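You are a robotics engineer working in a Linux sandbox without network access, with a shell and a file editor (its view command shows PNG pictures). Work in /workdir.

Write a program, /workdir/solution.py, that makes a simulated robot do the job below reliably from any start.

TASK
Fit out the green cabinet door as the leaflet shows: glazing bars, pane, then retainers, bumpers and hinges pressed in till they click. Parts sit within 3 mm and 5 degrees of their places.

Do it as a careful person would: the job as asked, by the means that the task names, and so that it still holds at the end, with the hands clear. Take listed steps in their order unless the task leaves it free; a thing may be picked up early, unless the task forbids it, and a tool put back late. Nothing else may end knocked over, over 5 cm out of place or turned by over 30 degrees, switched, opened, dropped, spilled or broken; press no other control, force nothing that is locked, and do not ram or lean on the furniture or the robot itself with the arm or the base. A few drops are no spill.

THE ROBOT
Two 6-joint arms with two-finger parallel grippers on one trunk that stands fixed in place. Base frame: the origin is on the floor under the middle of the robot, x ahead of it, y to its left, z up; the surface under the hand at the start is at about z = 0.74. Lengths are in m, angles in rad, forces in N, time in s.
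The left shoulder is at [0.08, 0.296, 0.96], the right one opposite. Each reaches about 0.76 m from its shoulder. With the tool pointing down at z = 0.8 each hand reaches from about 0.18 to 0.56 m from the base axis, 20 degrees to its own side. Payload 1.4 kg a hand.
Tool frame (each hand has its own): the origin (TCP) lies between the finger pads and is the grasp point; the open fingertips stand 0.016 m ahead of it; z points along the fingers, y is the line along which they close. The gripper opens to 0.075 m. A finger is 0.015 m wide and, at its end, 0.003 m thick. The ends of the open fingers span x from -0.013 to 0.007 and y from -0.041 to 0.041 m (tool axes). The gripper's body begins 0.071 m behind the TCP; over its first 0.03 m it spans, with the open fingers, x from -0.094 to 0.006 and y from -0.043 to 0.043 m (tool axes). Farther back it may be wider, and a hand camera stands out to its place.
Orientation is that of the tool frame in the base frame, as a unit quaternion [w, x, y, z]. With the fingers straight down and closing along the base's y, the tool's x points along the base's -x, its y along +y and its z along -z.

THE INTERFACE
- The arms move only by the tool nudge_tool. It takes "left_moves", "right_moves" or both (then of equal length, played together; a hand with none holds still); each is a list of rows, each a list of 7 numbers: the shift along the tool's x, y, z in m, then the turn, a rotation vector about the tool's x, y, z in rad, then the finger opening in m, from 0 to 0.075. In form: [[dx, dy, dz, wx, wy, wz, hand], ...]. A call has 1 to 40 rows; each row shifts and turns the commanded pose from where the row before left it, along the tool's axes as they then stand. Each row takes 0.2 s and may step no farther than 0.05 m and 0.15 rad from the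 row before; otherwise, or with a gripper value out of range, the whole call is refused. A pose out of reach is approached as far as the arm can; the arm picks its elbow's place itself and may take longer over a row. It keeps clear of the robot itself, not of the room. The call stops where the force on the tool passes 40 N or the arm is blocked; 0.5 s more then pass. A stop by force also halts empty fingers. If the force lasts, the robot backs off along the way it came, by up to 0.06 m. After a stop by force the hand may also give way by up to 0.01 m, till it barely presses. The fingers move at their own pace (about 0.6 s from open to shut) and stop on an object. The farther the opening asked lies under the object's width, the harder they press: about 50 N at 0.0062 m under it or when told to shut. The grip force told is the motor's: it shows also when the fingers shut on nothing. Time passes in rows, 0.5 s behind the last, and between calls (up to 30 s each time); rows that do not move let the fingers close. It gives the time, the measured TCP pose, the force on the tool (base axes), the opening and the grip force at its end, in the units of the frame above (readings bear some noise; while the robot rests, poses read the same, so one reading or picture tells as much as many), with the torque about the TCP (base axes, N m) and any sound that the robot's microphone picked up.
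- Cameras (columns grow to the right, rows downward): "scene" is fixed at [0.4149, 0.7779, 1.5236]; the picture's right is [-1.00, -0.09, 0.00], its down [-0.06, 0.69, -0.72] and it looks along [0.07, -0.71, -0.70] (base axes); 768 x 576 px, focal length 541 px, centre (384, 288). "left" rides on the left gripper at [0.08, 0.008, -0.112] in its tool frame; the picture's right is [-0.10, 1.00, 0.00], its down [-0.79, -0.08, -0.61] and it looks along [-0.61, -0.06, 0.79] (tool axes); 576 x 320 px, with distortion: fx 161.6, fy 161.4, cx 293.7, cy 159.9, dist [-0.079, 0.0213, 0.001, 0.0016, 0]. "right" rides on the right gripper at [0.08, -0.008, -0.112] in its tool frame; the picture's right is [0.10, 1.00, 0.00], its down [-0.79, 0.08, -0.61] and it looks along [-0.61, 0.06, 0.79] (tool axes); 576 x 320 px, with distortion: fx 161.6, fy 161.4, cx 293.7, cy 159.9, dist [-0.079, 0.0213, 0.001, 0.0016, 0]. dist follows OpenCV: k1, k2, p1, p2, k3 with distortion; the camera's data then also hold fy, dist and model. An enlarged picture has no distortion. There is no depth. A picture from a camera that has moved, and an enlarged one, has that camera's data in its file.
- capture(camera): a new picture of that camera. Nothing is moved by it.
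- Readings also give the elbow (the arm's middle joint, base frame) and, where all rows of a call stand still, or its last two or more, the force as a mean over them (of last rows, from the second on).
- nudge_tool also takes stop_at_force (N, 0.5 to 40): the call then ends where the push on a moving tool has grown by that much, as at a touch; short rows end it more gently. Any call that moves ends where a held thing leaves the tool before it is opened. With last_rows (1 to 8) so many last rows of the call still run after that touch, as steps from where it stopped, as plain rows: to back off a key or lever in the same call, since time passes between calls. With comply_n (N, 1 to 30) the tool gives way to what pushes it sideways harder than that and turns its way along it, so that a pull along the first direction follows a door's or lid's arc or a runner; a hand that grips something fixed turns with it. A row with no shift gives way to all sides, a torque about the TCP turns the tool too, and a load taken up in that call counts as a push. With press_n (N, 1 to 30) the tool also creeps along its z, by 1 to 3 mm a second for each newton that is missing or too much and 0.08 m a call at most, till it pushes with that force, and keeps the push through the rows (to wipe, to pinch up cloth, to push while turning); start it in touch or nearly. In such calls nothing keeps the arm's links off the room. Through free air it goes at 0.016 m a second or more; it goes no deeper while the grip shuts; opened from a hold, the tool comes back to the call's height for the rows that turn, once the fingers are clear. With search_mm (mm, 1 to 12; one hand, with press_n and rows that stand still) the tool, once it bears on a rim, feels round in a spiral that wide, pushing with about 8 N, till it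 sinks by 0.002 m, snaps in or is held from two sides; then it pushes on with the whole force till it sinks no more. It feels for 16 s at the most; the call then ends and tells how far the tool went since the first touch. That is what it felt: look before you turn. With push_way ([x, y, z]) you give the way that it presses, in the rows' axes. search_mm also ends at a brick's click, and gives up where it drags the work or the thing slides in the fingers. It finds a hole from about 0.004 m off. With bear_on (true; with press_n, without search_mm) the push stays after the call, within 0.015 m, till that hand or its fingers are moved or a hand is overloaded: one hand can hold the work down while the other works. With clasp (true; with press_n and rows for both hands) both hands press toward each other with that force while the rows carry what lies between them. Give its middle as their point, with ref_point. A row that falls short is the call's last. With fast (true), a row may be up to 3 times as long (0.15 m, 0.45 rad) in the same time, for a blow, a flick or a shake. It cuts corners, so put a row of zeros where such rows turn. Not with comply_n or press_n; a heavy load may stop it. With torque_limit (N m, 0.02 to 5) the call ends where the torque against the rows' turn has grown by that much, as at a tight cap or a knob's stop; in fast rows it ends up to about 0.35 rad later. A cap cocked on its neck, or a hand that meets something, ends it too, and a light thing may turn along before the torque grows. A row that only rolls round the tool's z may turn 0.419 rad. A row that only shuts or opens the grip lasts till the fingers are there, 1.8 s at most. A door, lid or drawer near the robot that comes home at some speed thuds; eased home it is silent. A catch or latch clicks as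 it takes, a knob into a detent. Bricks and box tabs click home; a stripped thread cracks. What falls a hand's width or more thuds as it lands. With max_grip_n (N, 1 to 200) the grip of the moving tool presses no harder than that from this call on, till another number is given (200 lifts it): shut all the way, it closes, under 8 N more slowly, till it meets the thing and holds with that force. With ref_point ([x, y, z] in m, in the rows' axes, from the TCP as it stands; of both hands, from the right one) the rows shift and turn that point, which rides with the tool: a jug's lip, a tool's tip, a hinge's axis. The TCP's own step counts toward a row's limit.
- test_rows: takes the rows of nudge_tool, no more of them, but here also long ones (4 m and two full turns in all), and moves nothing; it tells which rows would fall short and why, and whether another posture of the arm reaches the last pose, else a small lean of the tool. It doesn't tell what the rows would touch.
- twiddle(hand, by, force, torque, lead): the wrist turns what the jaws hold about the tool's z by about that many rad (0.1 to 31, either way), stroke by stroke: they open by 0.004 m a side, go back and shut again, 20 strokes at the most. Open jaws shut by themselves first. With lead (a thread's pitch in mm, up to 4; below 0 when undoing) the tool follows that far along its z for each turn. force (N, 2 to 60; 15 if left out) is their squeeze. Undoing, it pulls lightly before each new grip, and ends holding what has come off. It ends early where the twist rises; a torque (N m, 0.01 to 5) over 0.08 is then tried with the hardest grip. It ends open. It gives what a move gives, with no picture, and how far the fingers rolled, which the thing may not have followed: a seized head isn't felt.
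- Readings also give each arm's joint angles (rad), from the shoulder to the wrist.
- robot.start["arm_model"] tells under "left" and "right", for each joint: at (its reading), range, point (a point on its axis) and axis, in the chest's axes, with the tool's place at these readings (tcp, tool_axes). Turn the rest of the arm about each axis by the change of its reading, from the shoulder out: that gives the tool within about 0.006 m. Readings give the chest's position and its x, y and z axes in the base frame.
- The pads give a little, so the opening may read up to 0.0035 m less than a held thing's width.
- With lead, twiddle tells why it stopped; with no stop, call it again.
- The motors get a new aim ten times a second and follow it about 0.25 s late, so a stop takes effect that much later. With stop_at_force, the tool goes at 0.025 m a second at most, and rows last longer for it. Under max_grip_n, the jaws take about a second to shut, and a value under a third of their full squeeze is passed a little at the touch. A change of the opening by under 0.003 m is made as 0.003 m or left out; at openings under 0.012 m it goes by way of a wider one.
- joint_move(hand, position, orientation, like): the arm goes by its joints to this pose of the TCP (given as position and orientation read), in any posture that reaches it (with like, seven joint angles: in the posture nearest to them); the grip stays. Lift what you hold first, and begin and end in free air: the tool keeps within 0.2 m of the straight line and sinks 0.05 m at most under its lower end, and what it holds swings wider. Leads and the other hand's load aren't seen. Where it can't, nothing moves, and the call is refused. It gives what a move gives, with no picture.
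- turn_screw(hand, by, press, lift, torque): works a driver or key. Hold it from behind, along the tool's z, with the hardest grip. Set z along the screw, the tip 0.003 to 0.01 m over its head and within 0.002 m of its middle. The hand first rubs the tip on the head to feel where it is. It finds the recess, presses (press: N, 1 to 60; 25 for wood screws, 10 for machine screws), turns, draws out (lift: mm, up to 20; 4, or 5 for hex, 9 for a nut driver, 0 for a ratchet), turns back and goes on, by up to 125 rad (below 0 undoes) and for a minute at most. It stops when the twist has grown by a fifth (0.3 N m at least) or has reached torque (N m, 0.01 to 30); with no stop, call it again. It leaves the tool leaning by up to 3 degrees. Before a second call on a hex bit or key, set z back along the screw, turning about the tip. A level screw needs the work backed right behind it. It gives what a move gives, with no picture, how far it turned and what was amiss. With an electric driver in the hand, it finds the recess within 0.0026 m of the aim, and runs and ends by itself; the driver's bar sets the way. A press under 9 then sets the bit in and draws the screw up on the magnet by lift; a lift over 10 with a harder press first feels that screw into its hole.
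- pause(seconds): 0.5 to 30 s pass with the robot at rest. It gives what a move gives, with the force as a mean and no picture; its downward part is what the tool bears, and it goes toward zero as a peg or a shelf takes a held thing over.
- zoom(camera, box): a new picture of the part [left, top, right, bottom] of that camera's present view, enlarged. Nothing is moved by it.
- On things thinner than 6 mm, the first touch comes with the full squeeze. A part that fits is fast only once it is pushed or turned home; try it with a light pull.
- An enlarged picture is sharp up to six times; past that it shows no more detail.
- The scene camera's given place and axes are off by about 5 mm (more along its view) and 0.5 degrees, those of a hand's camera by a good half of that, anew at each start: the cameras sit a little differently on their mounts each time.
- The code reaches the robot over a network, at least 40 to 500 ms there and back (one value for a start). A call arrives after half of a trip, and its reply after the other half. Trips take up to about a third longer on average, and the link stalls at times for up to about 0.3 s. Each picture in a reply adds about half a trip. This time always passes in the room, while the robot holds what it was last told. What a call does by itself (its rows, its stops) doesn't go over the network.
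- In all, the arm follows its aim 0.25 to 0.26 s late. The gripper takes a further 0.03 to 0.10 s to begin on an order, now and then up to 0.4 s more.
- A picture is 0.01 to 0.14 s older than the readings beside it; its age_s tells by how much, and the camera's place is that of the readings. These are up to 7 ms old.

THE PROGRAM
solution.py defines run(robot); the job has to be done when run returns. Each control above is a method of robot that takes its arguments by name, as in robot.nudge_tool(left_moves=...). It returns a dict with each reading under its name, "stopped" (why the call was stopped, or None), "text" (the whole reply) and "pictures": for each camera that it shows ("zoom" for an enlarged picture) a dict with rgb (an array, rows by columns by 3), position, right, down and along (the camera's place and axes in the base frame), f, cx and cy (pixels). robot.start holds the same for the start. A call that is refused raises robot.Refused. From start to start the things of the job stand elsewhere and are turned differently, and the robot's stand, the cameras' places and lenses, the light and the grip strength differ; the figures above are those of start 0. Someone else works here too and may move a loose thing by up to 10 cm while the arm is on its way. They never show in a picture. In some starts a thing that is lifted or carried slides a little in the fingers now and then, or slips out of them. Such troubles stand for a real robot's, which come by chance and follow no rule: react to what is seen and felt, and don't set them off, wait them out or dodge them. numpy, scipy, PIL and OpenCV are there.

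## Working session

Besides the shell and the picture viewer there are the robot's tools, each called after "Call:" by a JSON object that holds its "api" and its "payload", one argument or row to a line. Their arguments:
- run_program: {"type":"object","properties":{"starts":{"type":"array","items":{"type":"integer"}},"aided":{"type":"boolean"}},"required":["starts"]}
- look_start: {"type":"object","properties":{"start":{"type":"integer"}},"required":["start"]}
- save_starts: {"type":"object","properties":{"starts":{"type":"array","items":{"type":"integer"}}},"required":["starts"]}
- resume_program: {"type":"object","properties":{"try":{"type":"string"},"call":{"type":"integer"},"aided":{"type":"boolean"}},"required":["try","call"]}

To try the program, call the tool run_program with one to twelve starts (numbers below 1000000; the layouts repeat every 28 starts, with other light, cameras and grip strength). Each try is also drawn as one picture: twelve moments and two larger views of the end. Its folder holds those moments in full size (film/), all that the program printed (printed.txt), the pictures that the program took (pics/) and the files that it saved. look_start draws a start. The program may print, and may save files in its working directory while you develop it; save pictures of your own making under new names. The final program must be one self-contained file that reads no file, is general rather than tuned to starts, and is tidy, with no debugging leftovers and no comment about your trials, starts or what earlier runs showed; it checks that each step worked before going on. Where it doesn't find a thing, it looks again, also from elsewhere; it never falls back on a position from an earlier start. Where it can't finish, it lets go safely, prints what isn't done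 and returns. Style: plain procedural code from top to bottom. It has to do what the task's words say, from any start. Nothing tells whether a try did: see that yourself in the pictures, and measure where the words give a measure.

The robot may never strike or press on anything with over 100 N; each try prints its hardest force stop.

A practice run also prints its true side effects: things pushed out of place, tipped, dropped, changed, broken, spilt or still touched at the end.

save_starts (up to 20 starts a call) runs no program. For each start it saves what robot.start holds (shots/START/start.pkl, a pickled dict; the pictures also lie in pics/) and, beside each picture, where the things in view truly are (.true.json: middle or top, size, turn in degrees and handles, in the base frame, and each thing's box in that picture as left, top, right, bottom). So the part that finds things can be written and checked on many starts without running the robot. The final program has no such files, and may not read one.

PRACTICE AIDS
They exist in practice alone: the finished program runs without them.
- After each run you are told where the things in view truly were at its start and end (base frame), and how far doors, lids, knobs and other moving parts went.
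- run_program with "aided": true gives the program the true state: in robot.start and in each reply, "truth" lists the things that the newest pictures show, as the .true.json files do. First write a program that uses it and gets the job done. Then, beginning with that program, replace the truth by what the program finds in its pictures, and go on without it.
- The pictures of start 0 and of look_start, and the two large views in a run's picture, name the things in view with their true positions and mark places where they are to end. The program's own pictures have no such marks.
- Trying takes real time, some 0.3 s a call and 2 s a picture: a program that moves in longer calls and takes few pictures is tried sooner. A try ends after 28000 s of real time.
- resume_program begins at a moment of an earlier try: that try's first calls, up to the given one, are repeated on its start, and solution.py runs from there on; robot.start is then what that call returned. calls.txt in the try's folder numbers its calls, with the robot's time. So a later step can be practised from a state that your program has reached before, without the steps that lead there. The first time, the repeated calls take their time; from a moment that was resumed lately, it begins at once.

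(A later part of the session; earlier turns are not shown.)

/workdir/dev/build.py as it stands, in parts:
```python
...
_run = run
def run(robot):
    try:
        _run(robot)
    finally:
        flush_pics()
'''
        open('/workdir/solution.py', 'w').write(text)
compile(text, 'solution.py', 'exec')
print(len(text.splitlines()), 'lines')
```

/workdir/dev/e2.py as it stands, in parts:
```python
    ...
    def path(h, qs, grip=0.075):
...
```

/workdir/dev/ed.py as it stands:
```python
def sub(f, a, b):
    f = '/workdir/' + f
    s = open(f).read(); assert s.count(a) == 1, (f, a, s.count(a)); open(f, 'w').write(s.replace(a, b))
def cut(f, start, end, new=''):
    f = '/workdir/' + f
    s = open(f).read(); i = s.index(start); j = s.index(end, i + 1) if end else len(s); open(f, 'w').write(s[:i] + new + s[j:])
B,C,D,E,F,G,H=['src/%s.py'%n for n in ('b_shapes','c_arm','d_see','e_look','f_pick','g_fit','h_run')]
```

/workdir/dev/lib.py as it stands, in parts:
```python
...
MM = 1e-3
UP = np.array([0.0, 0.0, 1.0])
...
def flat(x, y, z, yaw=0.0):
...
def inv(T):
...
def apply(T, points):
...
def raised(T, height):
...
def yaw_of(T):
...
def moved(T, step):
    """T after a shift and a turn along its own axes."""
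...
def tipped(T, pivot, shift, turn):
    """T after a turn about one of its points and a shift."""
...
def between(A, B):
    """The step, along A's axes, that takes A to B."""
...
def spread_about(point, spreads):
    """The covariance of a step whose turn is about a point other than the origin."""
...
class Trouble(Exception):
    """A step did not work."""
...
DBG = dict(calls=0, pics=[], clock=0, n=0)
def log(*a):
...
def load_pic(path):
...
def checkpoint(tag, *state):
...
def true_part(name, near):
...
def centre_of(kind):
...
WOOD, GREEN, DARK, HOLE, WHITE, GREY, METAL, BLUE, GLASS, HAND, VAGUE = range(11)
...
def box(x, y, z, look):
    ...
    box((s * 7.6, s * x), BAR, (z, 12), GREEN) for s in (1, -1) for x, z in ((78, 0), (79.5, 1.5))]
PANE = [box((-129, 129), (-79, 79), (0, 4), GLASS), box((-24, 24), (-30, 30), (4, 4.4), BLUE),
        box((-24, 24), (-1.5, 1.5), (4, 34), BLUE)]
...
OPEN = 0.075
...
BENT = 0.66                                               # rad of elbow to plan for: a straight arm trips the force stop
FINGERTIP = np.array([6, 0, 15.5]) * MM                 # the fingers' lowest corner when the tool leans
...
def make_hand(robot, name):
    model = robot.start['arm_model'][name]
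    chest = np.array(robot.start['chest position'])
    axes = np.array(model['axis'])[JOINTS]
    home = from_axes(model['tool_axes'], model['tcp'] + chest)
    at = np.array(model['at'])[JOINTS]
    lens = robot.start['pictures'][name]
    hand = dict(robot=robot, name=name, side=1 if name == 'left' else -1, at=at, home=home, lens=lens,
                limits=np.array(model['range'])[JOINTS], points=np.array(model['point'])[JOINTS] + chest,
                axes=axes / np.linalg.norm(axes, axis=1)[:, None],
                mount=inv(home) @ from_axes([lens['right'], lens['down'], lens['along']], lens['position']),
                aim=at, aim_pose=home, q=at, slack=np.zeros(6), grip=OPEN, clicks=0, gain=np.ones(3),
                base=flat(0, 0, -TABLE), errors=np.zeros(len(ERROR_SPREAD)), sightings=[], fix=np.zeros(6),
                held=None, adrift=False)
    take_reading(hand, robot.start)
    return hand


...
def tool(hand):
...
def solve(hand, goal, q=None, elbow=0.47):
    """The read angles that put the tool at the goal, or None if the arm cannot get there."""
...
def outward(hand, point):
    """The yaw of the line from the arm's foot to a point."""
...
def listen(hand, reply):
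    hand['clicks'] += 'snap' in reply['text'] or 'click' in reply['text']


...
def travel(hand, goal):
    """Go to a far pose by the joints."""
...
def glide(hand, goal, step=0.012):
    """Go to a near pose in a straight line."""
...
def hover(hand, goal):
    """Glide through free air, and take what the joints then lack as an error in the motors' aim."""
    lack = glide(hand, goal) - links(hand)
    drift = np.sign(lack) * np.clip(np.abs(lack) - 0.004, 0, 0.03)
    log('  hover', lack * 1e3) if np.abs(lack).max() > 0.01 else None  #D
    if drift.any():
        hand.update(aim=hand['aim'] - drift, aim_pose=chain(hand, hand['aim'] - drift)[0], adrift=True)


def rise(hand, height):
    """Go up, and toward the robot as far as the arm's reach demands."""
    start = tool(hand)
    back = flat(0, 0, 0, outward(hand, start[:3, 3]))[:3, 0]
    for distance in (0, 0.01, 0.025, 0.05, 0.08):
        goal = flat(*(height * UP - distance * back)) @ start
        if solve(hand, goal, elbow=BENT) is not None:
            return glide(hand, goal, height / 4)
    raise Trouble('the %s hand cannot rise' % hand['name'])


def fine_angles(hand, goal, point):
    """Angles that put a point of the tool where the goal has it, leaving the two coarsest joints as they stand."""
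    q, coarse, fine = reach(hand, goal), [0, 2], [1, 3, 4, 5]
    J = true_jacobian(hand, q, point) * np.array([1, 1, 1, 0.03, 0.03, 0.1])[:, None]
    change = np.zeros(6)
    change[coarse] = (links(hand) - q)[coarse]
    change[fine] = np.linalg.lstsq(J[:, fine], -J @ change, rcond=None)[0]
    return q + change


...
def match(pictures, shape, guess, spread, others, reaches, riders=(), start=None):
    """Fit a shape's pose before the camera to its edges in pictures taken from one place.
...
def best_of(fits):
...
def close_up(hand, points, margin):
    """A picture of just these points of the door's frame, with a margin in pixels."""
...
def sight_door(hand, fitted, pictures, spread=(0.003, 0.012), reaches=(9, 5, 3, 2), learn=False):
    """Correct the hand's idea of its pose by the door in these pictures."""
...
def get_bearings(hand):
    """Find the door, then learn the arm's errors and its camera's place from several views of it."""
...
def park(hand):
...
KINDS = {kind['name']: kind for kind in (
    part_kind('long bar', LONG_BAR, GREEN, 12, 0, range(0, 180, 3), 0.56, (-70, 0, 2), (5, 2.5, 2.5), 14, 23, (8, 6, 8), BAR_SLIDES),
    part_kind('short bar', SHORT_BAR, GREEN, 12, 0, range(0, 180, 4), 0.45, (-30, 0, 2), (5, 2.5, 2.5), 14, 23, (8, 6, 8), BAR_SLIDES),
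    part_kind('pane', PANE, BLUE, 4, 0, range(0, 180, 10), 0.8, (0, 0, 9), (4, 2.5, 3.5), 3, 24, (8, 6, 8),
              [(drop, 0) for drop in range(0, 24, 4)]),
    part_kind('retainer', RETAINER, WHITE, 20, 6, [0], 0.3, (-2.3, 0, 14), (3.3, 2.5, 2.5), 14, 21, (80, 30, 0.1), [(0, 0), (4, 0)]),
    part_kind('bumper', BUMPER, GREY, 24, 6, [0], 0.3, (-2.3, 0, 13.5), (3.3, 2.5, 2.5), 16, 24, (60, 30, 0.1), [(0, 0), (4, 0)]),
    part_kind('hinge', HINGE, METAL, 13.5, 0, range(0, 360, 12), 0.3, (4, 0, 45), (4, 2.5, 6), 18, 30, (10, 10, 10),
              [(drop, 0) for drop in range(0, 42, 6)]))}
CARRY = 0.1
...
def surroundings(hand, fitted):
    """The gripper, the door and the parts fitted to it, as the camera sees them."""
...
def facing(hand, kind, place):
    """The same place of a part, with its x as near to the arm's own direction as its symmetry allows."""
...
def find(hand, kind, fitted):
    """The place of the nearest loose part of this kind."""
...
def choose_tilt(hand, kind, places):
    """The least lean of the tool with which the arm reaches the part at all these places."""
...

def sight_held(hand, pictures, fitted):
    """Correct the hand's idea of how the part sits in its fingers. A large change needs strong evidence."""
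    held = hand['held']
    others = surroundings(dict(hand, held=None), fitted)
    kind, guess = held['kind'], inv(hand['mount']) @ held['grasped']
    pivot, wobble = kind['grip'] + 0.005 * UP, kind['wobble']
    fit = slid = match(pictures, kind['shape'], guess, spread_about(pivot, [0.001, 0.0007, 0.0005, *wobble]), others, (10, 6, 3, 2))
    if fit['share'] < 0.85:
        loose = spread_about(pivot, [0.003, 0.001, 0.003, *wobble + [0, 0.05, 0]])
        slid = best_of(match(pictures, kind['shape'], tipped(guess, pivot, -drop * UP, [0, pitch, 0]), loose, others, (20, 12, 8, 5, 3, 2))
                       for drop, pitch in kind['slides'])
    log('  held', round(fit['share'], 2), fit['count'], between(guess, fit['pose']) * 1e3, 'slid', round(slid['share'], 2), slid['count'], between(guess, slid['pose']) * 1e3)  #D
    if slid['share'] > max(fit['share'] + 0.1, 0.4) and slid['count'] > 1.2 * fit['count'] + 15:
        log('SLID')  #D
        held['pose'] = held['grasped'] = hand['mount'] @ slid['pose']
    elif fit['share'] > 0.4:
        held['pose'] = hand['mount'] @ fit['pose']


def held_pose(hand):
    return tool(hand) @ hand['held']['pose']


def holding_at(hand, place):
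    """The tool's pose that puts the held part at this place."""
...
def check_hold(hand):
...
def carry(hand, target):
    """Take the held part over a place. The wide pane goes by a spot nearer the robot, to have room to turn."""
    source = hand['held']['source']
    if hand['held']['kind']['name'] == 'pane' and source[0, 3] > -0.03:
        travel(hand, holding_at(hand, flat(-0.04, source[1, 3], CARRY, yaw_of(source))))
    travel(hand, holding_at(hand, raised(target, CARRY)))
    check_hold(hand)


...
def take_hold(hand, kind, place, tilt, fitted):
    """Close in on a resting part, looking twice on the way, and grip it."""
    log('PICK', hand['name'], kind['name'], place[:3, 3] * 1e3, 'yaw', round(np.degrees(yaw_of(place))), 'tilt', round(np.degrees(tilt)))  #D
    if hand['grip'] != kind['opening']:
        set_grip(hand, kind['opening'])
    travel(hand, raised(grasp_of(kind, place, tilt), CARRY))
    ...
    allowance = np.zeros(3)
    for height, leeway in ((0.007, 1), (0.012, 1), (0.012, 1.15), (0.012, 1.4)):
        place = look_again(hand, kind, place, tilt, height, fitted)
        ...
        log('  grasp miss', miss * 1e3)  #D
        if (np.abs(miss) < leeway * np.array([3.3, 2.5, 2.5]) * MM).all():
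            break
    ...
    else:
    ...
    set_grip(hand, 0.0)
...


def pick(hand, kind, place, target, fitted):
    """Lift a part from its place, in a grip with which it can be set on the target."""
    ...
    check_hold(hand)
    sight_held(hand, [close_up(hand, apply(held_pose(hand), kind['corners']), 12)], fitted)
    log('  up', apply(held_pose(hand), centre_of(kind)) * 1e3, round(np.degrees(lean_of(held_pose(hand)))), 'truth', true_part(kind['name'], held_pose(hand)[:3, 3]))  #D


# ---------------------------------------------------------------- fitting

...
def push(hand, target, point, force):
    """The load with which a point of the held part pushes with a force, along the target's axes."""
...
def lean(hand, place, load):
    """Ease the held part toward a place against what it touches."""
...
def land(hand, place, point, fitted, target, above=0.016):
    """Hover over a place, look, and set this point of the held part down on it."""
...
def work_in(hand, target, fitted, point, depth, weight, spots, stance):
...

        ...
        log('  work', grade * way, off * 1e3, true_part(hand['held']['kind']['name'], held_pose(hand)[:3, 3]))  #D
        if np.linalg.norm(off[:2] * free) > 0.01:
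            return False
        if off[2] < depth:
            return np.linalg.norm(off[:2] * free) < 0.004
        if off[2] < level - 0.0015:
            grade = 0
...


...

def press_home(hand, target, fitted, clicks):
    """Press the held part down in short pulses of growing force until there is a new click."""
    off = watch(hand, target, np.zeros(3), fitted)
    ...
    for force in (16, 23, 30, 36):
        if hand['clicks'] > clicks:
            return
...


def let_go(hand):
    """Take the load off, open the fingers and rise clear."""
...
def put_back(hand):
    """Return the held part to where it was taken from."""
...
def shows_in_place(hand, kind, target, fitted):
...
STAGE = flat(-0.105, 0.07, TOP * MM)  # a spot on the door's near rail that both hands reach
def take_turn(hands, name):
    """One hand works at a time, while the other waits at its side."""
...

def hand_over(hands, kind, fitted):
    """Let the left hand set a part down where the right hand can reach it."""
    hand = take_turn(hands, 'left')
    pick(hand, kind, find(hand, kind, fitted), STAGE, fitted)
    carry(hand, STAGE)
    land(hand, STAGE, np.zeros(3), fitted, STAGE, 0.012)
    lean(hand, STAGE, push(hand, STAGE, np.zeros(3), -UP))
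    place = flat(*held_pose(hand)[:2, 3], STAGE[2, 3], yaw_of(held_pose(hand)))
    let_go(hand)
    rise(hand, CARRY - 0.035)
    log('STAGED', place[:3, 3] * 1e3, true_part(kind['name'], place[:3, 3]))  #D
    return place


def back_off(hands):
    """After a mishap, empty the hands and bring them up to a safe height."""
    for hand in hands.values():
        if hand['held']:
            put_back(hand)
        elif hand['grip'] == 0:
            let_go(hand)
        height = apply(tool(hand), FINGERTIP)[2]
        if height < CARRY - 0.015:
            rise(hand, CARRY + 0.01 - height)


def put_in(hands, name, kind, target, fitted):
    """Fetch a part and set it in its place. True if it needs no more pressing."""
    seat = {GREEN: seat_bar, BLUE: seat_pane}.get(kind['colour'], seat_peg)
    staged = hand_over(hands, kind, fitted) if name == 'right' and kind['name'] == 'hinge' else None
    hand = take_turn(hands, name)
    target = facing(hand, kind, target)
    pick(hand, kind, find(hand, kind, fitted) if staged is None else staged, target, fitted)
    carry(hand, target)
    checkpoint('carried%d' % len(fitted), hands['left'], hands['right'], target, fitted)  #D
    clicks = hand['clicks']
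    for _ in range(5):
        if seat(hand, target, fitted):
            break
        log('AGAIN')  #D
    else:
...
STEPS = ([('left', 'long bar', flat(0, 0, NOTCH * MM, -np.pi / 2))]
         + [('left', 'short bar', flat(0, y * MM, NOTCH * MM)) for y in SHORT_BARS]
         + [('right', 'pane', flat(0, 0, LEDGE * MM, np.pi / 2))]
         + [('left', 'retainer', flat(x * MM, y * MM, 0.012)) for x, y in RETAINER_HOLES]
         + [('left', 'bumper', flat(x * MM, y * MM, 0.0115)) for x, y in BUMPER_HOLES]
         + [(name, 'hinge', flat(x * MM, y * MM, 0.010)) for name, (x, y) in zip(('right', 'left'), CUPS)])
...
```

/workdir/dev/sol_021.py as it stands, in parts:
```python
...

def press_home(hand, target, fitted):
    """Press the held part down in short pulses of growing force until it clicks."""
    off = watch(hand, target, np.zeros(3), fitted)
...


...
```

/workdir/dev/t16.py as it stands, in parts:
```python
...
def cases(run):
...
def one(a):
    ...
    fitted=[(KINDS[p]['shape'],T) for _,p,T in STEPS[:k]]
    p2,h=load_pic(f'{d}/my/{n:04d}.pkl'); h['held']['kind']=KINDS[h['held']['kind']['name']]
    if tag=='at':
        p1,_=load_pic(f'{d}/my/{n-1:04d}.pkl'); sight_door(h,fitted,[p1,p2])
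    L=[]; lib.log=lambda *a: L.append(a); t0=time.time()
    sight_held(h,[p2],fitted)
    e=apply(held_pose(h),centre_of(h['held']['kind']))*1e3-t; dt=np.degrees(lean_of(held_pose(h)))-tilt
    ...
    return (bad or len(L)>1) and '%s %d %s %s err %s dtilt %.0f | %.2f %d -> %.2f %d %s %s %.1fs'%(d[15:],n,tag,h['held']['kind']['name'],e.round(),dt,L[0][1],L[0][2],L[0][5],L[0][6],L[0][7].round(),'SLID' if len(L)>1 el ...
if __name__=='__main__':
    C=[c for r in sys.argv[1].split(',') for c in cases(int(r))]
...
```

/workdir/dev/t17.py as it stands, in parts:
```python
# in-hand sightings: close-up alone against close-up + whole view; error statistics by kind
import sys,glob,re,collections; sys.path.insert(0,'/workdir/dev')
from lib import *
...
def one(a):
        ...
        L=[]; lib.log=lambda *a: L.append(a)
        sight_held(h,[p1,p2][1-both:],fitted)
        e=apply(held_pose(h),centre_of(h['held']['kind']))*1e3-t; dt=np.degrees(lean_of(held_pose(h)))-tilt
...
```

View /tmp/m.png

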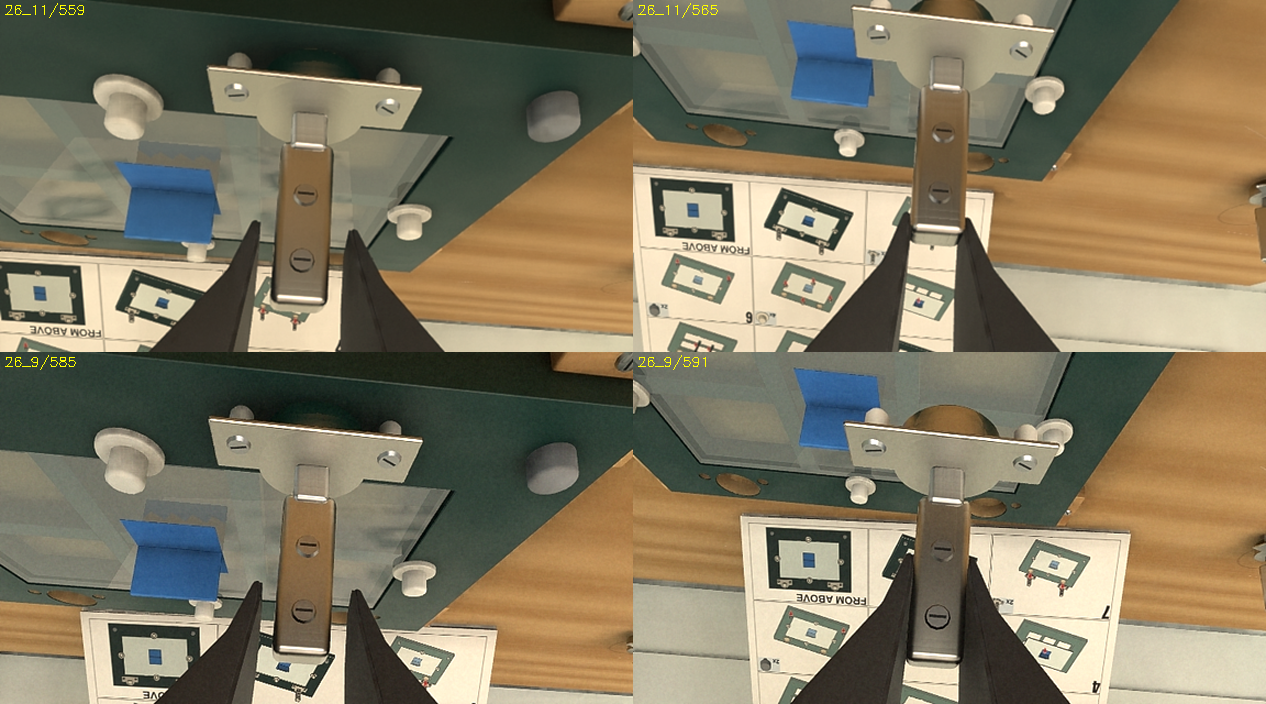

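```bash
cd /workdir/dev; cat > /tmp/p1.py <<'E'
import sys; sys.path.insert(0,'/workdir/dev')
from ed import *
# shapes: flat tab base so that its edges are sampled densely
sub(B,"box((-24, 24), (-30, 30), (4, 4.4), BLUE),","box((-24, 24), (-30, 30), (4.3, 4.31), BLUE),")
# arm
sub(C,"grip=OPEN, clicks=0, gain","grip=OPEN, clicked=False, gain")
sub(C,"hand['clicks'] += 'snap'","hand['clicked'] |= 'snap'")
sub(C,'''    """Glide through free air, and take what the joints then lack as an error in the motors' aim."""
''','''    """Glide down through free air, and take what the joints then lack as an error in the motors' aim."""
    if tool(hand)[2, 3] < goal[2, 3] + 0.01:
        glide(hand, raised(goal, 0.02))
''')
cut(C,"def rise(","def fine_angles",'''def drawn_in(hand, goal):
    """The goal, brought toward the robot as far as the arm's reach demands."""
    back = -flat(0, 0, 0, outward(hand, goal[:3, 3]))[:3, 0]
    for distance in (0, 0.01, 0.025, 0.05, 0.08):
        nearer = flat(*distance * back) @ goal
        if solve(hand, nearer, elbow=BENT) is not None:
            return nearer
    raise Trouble('a pose is out of reach')


def rise(hand, height):
    glide(hand, drawn_in(hand, raised(tool(hand), height)), height / 4)


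''')
# picking
sub(F,"0.3, (4, 0, 45), (4, 2.5, 6), 18, 30, (10, 10, 10),\n              [(drop, 0) for drop in range(0, 42, 6)]","0.3, (4, 0, 36), (4, 2.5, 6), 18, 30, (10, 10, 10),\n              [(drop, 0) for drop in range(0, 48, 6)]")
sub(F,"leeway * np.array([3.3, 2.5, 2.5]) * MM","ease * kind['leeway']")
sub(F,"for height, leeway in","for height, ease in")
cut(F,"def sight_held","def held_pose",'''def sight_held(hand, pictures, fitted):
    """Correct the hand's idea of how the part sits in its fingers. A large change needs strong evidence."""
    held = hand['held']
    others = surroundings(dict(hand, held=None), fitted)
    kind, guess = held['kind'], inv(hand['mount']) @ held['grasped']
    shape = [solid for solid in kind['shape'] if solid['look'] != GLASS]
    pivot, wobble = kind['grip'] + 0.005 * UP, kind['wobble']
    fit = slid = match(pictures, shape, guess, spread_about(pivot, [0.001, 0.0007, 0.0005, *wobble]), others, (10, 6, 3, 2))
    if fit['share'] < 0.85:
        loose = spread_about(pivot, [0.003, 0.001, 0.003, *wobble + [0, 0.05 * (kind['colour'] != BLUE), 0]])
        starts = [tipped(guess, pivot, -drop * UP, [0, pitch, 0]) for drop, pitch in kind['slides']]
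        slid = best_of(match(pictures, shape, start, loose, others, (20, 12, 8, 5, 3, 2)) for start in starts)
    log('  held', round(fit['share'], 2), fit['count'], between(guess, fit['pose']) * 1e3, 'slid', round(slid['share'], 2), slid['count'], between(guess, slid['pose']) * 1e3)  #D
    if slid['share'] > max(fit['share'] + 0.1, 0.4) and slid['count'] > 1.2 * fit['count'] + 15:
        log('SLID', kind['name'], between(guess, slid['pose']) * 1e3)  #D
        held['pose'] = held['grasped'] = hand['mount'] @ slid['pose']
        if kind['colour'] == GREEN and between(guess, slid['pose'])[2] < -0.003:
            raise Trouble('the %s has slid too far in the fingers' % kind['name'])
    elif fit['share'] > 0.4:
        held['pose'] = hand['mount'] @ fit['pose']


''')
sub(F,"    travel(hand, holding_at(hand, raised(target, CARRY)))\n    check_hold(hand)","    travel(hand, drawn_in(hand, holding_at(hand, raised(target, CARRY))))\n    check_hold(hand)")
sub(F,"""    sight_held(hand, [close_up(hand, apply(held_pose(hand), kind['corners']), 12)], fitted)
""","""    corners = apply(held_pose(hand), kind['corners'])
    sight_held(hand, [close_up(hand, np.r_[corners, corners - 0.6 * kind['slides'][-1, 0] * UP], 12)], fitted)
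""")
sub(F,"true_part(kind['name'], held_pose(hand)[:3, 3]))  #D\n","true_part(kind['name'], held_pose(hand)[:3, 3]))  #D\n    if held_pose(hand)[2, 3] < CARRY - 0.01:\n        rise(hand, CARRY - held_pose(hand)[2, 3])\n")
# fitting
sub(G,"""        if np.linalg.norm(off[:2] * free) > 0.01:
            return False
        if off[2] < depth:
            return np.linalg.norm(off[:2] * free) < 0.004
""","""        aside = np.linalg.norm(off[:2] * free)
        if hand['clicked'] or off[2] < depth or aside > 0.01:
            return hand['clicked'] or aside < 0.004
""")
sub(G,'''def press_home(hand, target, fitted, clicks):
    """Press the held part down in short pulses of growing force until there is a new click."""''','''def press_home(hand, target, fitted):
    """Press the held part down in short pulses of growing force until it clicks."""''')
sub(G,"if hand['clicks'] > clicks:","if hand['clicked']:")
cut(H,"def hand_over","STEPS = ",'''def hand_over(hands, kind, fitted):
    """Let the left hand set a part down where the right hand can reach it."""
    hand = take_turn(hands, 'left')
    pick(hand, kind, find(hand, kind, fitted), STAGE, fitted)
    carry(hand, STAGE)
    land(hand, STAGE, np.zeros(3), fitted, STAGE, 0.012)
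    lean(hand, STAGE, push(hand, STAGE, np.zeros(3), -UP))
    place = flat(*held_pose(hand)[:2, 3], STAGE[2, 3], yaw_of(held_pose(hand)))
    let_go(hand)
    log('STAGED', place[:3, 3] * 1e3, true_part(kind['name'], place[:3, 3]))  #D
    return place


def stand_clear(hands):
    """Empty the hands and bring them up to a safe height. A part that is not yet fast goes back where it was."""
    for hand in hands.values():
        if hand['held'] and not hand['clicked']:
            put_back(hand)
        elif hand['grip'] == 0:
            let_go(hand)
        height = apply(tool(hand), FINGERTIP)[2]
        if height < CARRY - 0.015:
            rise(hand, CARRY + 0.015 - height)


def put_in(hand, kind, place, target, fitted):
    """Take a part from its place and set it in the door, pressing home those that click."""
    seat = {GREEN: seat_bar, BLUE: seat_pane}.get(kind['colour'], seat_peg)
    target = facing(hand, kind, target)
    pick(hand, kind, find(hand, kind, fitted) if place is None else place, target, fitted)
    carry(hand, target)
    checkpoint('carried%d' % len(fitted), *DBG['hands'].values(), target, fitted)  #D
    for _ in range(4):
        if seat(hand, target, fitted) or hand['clicked']:
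            break
        log('AGAIN')  #D
    else:
        raise Trouble('the %s would not go in' % kind['name'])
    if seat is seat_peg:
        press_home(hand, target, fitted)
    let_go(hand)
    if not shows_in_place(hand, kind, target, fitted) and not hand['clicked']:
        raise Trouble('the %s does not show in its place' % kind['name'])


def press_again(hands, kind, target, fitted):
    """Grip a part that is in its hole anew, with the hand that stands more upright over it, and press it home."""
    hand = take_turn(hands, 'left' if target[1, 3] > 0.05 else 'right')
    target = facing(hand, kind, target)
    take_hold(hand, kind, target, choose_tilt(hand, kind, [target]), fitted)
    press_home(hand, target, fitted)
    let_go(hand)


def fit_part(hands, name, kind, target, fitted):
    """Put a part in and make it fast, trying again after a mishap. False if it is in but has not clicked."""
    for hand in hands.values():
        hand['clicked'] = False
    staged, placed, presses = None, False, 0
    for _ in range(12):
        try:
            stand_clear(hands)
            fast = any(hand['clicked'] for hand in hands.values()) or placed and kind['colour'] in (GREEN, BLUE)
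            if fast or presses == 3:
                log('DONE', kind['name'], true_part(kind['name'], target[:3, 3]))  #D
                fitted.append((kind['shape'], target))
                checkpoint('done%d' % len(fitted), hands['left'], hands['right'], fitted)  #D
                return fast
            if placed:
                log('PRESS AGAIN')  #D
                presses += 1
                press_again(hands, kind, target, fitted)
            elif name == 'right' and kind['name'] == 'hinge' and staged is None:
                staged = hand_over(hands, kind, fitted)
            else:
                put_in(take_turn(hands, name), kind, staged, target, fitted)
                placed = True
        except Trouble as trouble:
            log('TROUBLE', trouble, [true_part(kind['name'], np.array(t['centre']) - [0.535, -0.05, 0.74]) for t in DBG.get('truth', []) if kind['name'].split()[-1] in t['name']])  #D
            print('Trying again: %s.' % trouble)
    raise Trouble('the %s could not be fitted' % kind['name'])


''')
cut(H,"def run(robot)",None,'''def run(robot):
    hands = {name: make_hand(robot, name) for name in ('left', 'right')}
    DBG['hands'] = hands  #D
    fitted = []
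    try:
        for name in ('right', 'left'):
            get_bearings(take_turn(hands, name))
        for name, part, target in STEPS:
            if not fit_part(hands, name, KINDS[part], target, fitted):
                print('Not done: a %s is in its hole but did not click.' % part)
        log('FINISHED')  #D
    except (Trouble, robot.Refused) as trouble:
        log('CRASH', __import__('traceback').format_exc()[-400:])  #D
        print('Stopped: %s. Not done: %s.' % (trouble, ', '.join(part for _, part, _ in STEPS[len(fitted):])))
    try:
        stand_clear(hands)
        for hand in hands.values():
            park(hand)
    except (Trouble, robot.Refused) as trouble:
        print('The hands are not parked: %s.' % trouble)
''')
E
python3 /tmp/p1.py; cd ..; export OMP_NUM_THREADS=1; python3 dev/build.py lib; sed -i "s/    sight_held(h,\[p2\],fitted)/    try: sight_held(h,[p2],fitted)\n    except Trouble: pass/" dev/t16.py; sed -i "s/        sight_held(h,\[p1,p2\]\[1-both:\],fitted)/        try: sight_held(h,[p1,p2][1-both:],fitted)\n        except Trouble: pass/" dev/t17.py; python3 dev/t17.py 21,26 "(3,)"
```

```text
1396 lines
pane 0 20 mean [ 0.2 -1.7  0.6 -0. ] sd [0.6 1.5 1.5 0.4] max [1.7 5.7 3.9 0.7] slid 1
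pane 1 20 mean [ 0.3 -1.2  0.2  0. ] sd [0.6 0.7 0.9 0.4] max [1.7 3.7 3.8 0.7] slid 4
26_start8 342 pane [-0. -6. 3.] -0 0.70 74>0.98 103 0 | [ 0. -2. 0.] -0 0.69 123>0.98 169 1
26_start8 359 pane [-0. -5. 3.] -0 0.69 75>0.95 101 0 | [ 0. -1. 0.] -0 0.68 125>0.97 166 1
26_start8 375 pane [ 0. -2. -0.] -1 0.58 50>0.99 79 1 | [ 0. -2. -0.] -1 0.59 80>0.96 132 1
26_start8 391 pane [-0. -4. 4.] 0 0.68 76>0.97 105 0 | [ 0. -1. 1.] 0 0.67 124>0.98 170 1
26_start8 407 pane [-1. -4. 4.] -1 0.69 77>0.97 89 0 | [-1. -4. 4.] -1 0.69 118>0.96 149 0
```

```bash
cd /workdir; export OMP_NUM_THREADS=1; cat > dev/t19.py <<'E'
# errors of the plain and the slide fit, where they differ
import sys,glob,re,collections; sys.path.insert(0,'/workdir/dev')
from lib import *
import lib
from multiprocessing import Pool
from t16 import cases
def one(a):
    d,n,k,t,tilt,tag=a
    fitted=[(KINDS[p]['shape'],T) for _,p,T in STEPS[:k]]
    p2,h=load_pic(f'{d}/my/{n:04d}.pkl'); kind=h['held']['kind']=KINDS[h['held']['kind']['name']]
    p1,_=load_pic(f'{d}/my/{n-1:04d}.pkl'); sight_door(h,fitted,[p1,p2])
    L=[]; lib.log=lambda *a: L.append(a); g=h['held']['grasped']
    try: sight_held(h,[p2],fitted)
    except Trouble: pass
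    l=L[0]; E=[apply(tool(h)@moved(g,s/1e3),centre_of(kind))*1e3-t for s in (l[3],l[7])]
    return d[15:],n,kind['name'],l[1],l[2],l[5],l[6],E,len(L)>1
if __name__=='__main__':
    C=[c for r in sys.argv[1].split(',') for c in cases(int(r)) if c[5]=='at']
    with Pool(2) as p: R=p.map(one,C)
    for r in sorted(R,key=lambda r:r[2]):
        if r[5]>r[3]+0.08 and r[3]>0.3: print(re.sub(' +',' ','%s %d %s %.2f %d > %.2f %d'%r[:7]+' %s %s %d'%(r[7][0].round(),r[7][1].round(),r[8])).replace('. ',' '))
E
python3 dev/t19.py 21,26
```

```text
21_start1 596 bumper 0.80 65 > 0.98 81 [ 2 -1 -2.] [ 0 0 -1.] 0
21_start2 442 bumper 0.84 67 > 0.93 70 [ 0 -1 -1.] [-1 1 -0.] 0
21_start4 609 bumper 0.79 62 > 0.99 79 [ 4 -3 -3.] [ 2 -2 -2.] 0
21_start5 430 bumper 0.81 71 > 0.94 77 [ 3 -2 -1.] [ 1 -0 0.] 0
21_start5 499 bumper 0.84 62 > 0.99 76 [ 4 -2 -2.] [ 2 -1 -1.] 0
26_start12 662 bumper 0.84 62 > 0.99 77 [ 1 0 -0.] [ 2 -0 -1.] 0
26_start6 486 bumper 0.84 68 > 0.94 72 [ 1 -1 -1.] [ 2 -2 -1.] 0
26_start7 459 bumper 0.81 60 > 0.90 61 [ 1 -1 -1.] [ 0 -0 -1.] 0
26_start8 708 bumper 0.81 56 > 0.95 61 [ 0 -0 -0.] [ 2 -2 -1.] 0
26_start9 438 bumper 0.84 73 > 0.92 73 [ 1 -1 -1.] [ 0 1 -0.] 0
21_start3 574 hinge 0.58 78 > 0.88 111 [-4 0 4.] [0 0 1.] 1
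26_start10 522 hinge 0.52 54 > 0.62 76 [ 2 -0 -1.] [-1 -0 1.] 0
26_start8 342 pane 0.70 74 > 0.98 103 [-0 -6 3.] [ 0 -2 0.] 0
26_start8 359 pane 0.69 75 > 0.95 101 [-0 -5 3.] [ 0 -1 0.] 0
26_start8 375 pane 0.58 50 > 0.99 79 [-1 -4 3.] [ 0 -2 -0.] 1
26_start8 391 pane 0.68 76 > 0.97 105 [-0 -4 4.] [ 0 -1 1.] 0
26_start8 407 pane 0.69 77 > 0.97 89 [-1 -4 4.] [ 0 -0 1.] 0
21_start4 257 short bar 0.76 103 > 0.85 104 [ 1 -1 -0.] [ 0 -1 -1.] 0
21_start5 127 short bar 0.66 66 > 0.76 74 [-0 -1 1.] [ 0 -1 3.] 0
26_start12 189 short bar 0.72 105 > 0.86 127 [-0 -0 7.] [-0 -0 2.] 0
26_start7 127 short bar 0.51 52 > 0.77 111 [-1 -0 0.] [-0 -1 3.] 1
```

```bash
cd /workdir; export OMP_NUM_THREADS=1; python3 - <<'E'
import sys; sys.path.insert(0,'/workdir/dev')
from ed import *
sub(F,"if slid['share'] > max(fit['share'] + 0.1, 0.4) and slid['count'] > 1.2 * fit['count'] + 15:","if slid['share'] > max(fit['share'] + 0.1, np.clip(2 * fit['share'], 0.4, 0.85)) and slid['count'] > 1.1 * fit['count'] + 5:")
E
python3 dev/build.py dev; cp solution.py dev/sol_027.py
```

```text
1403 lines
```

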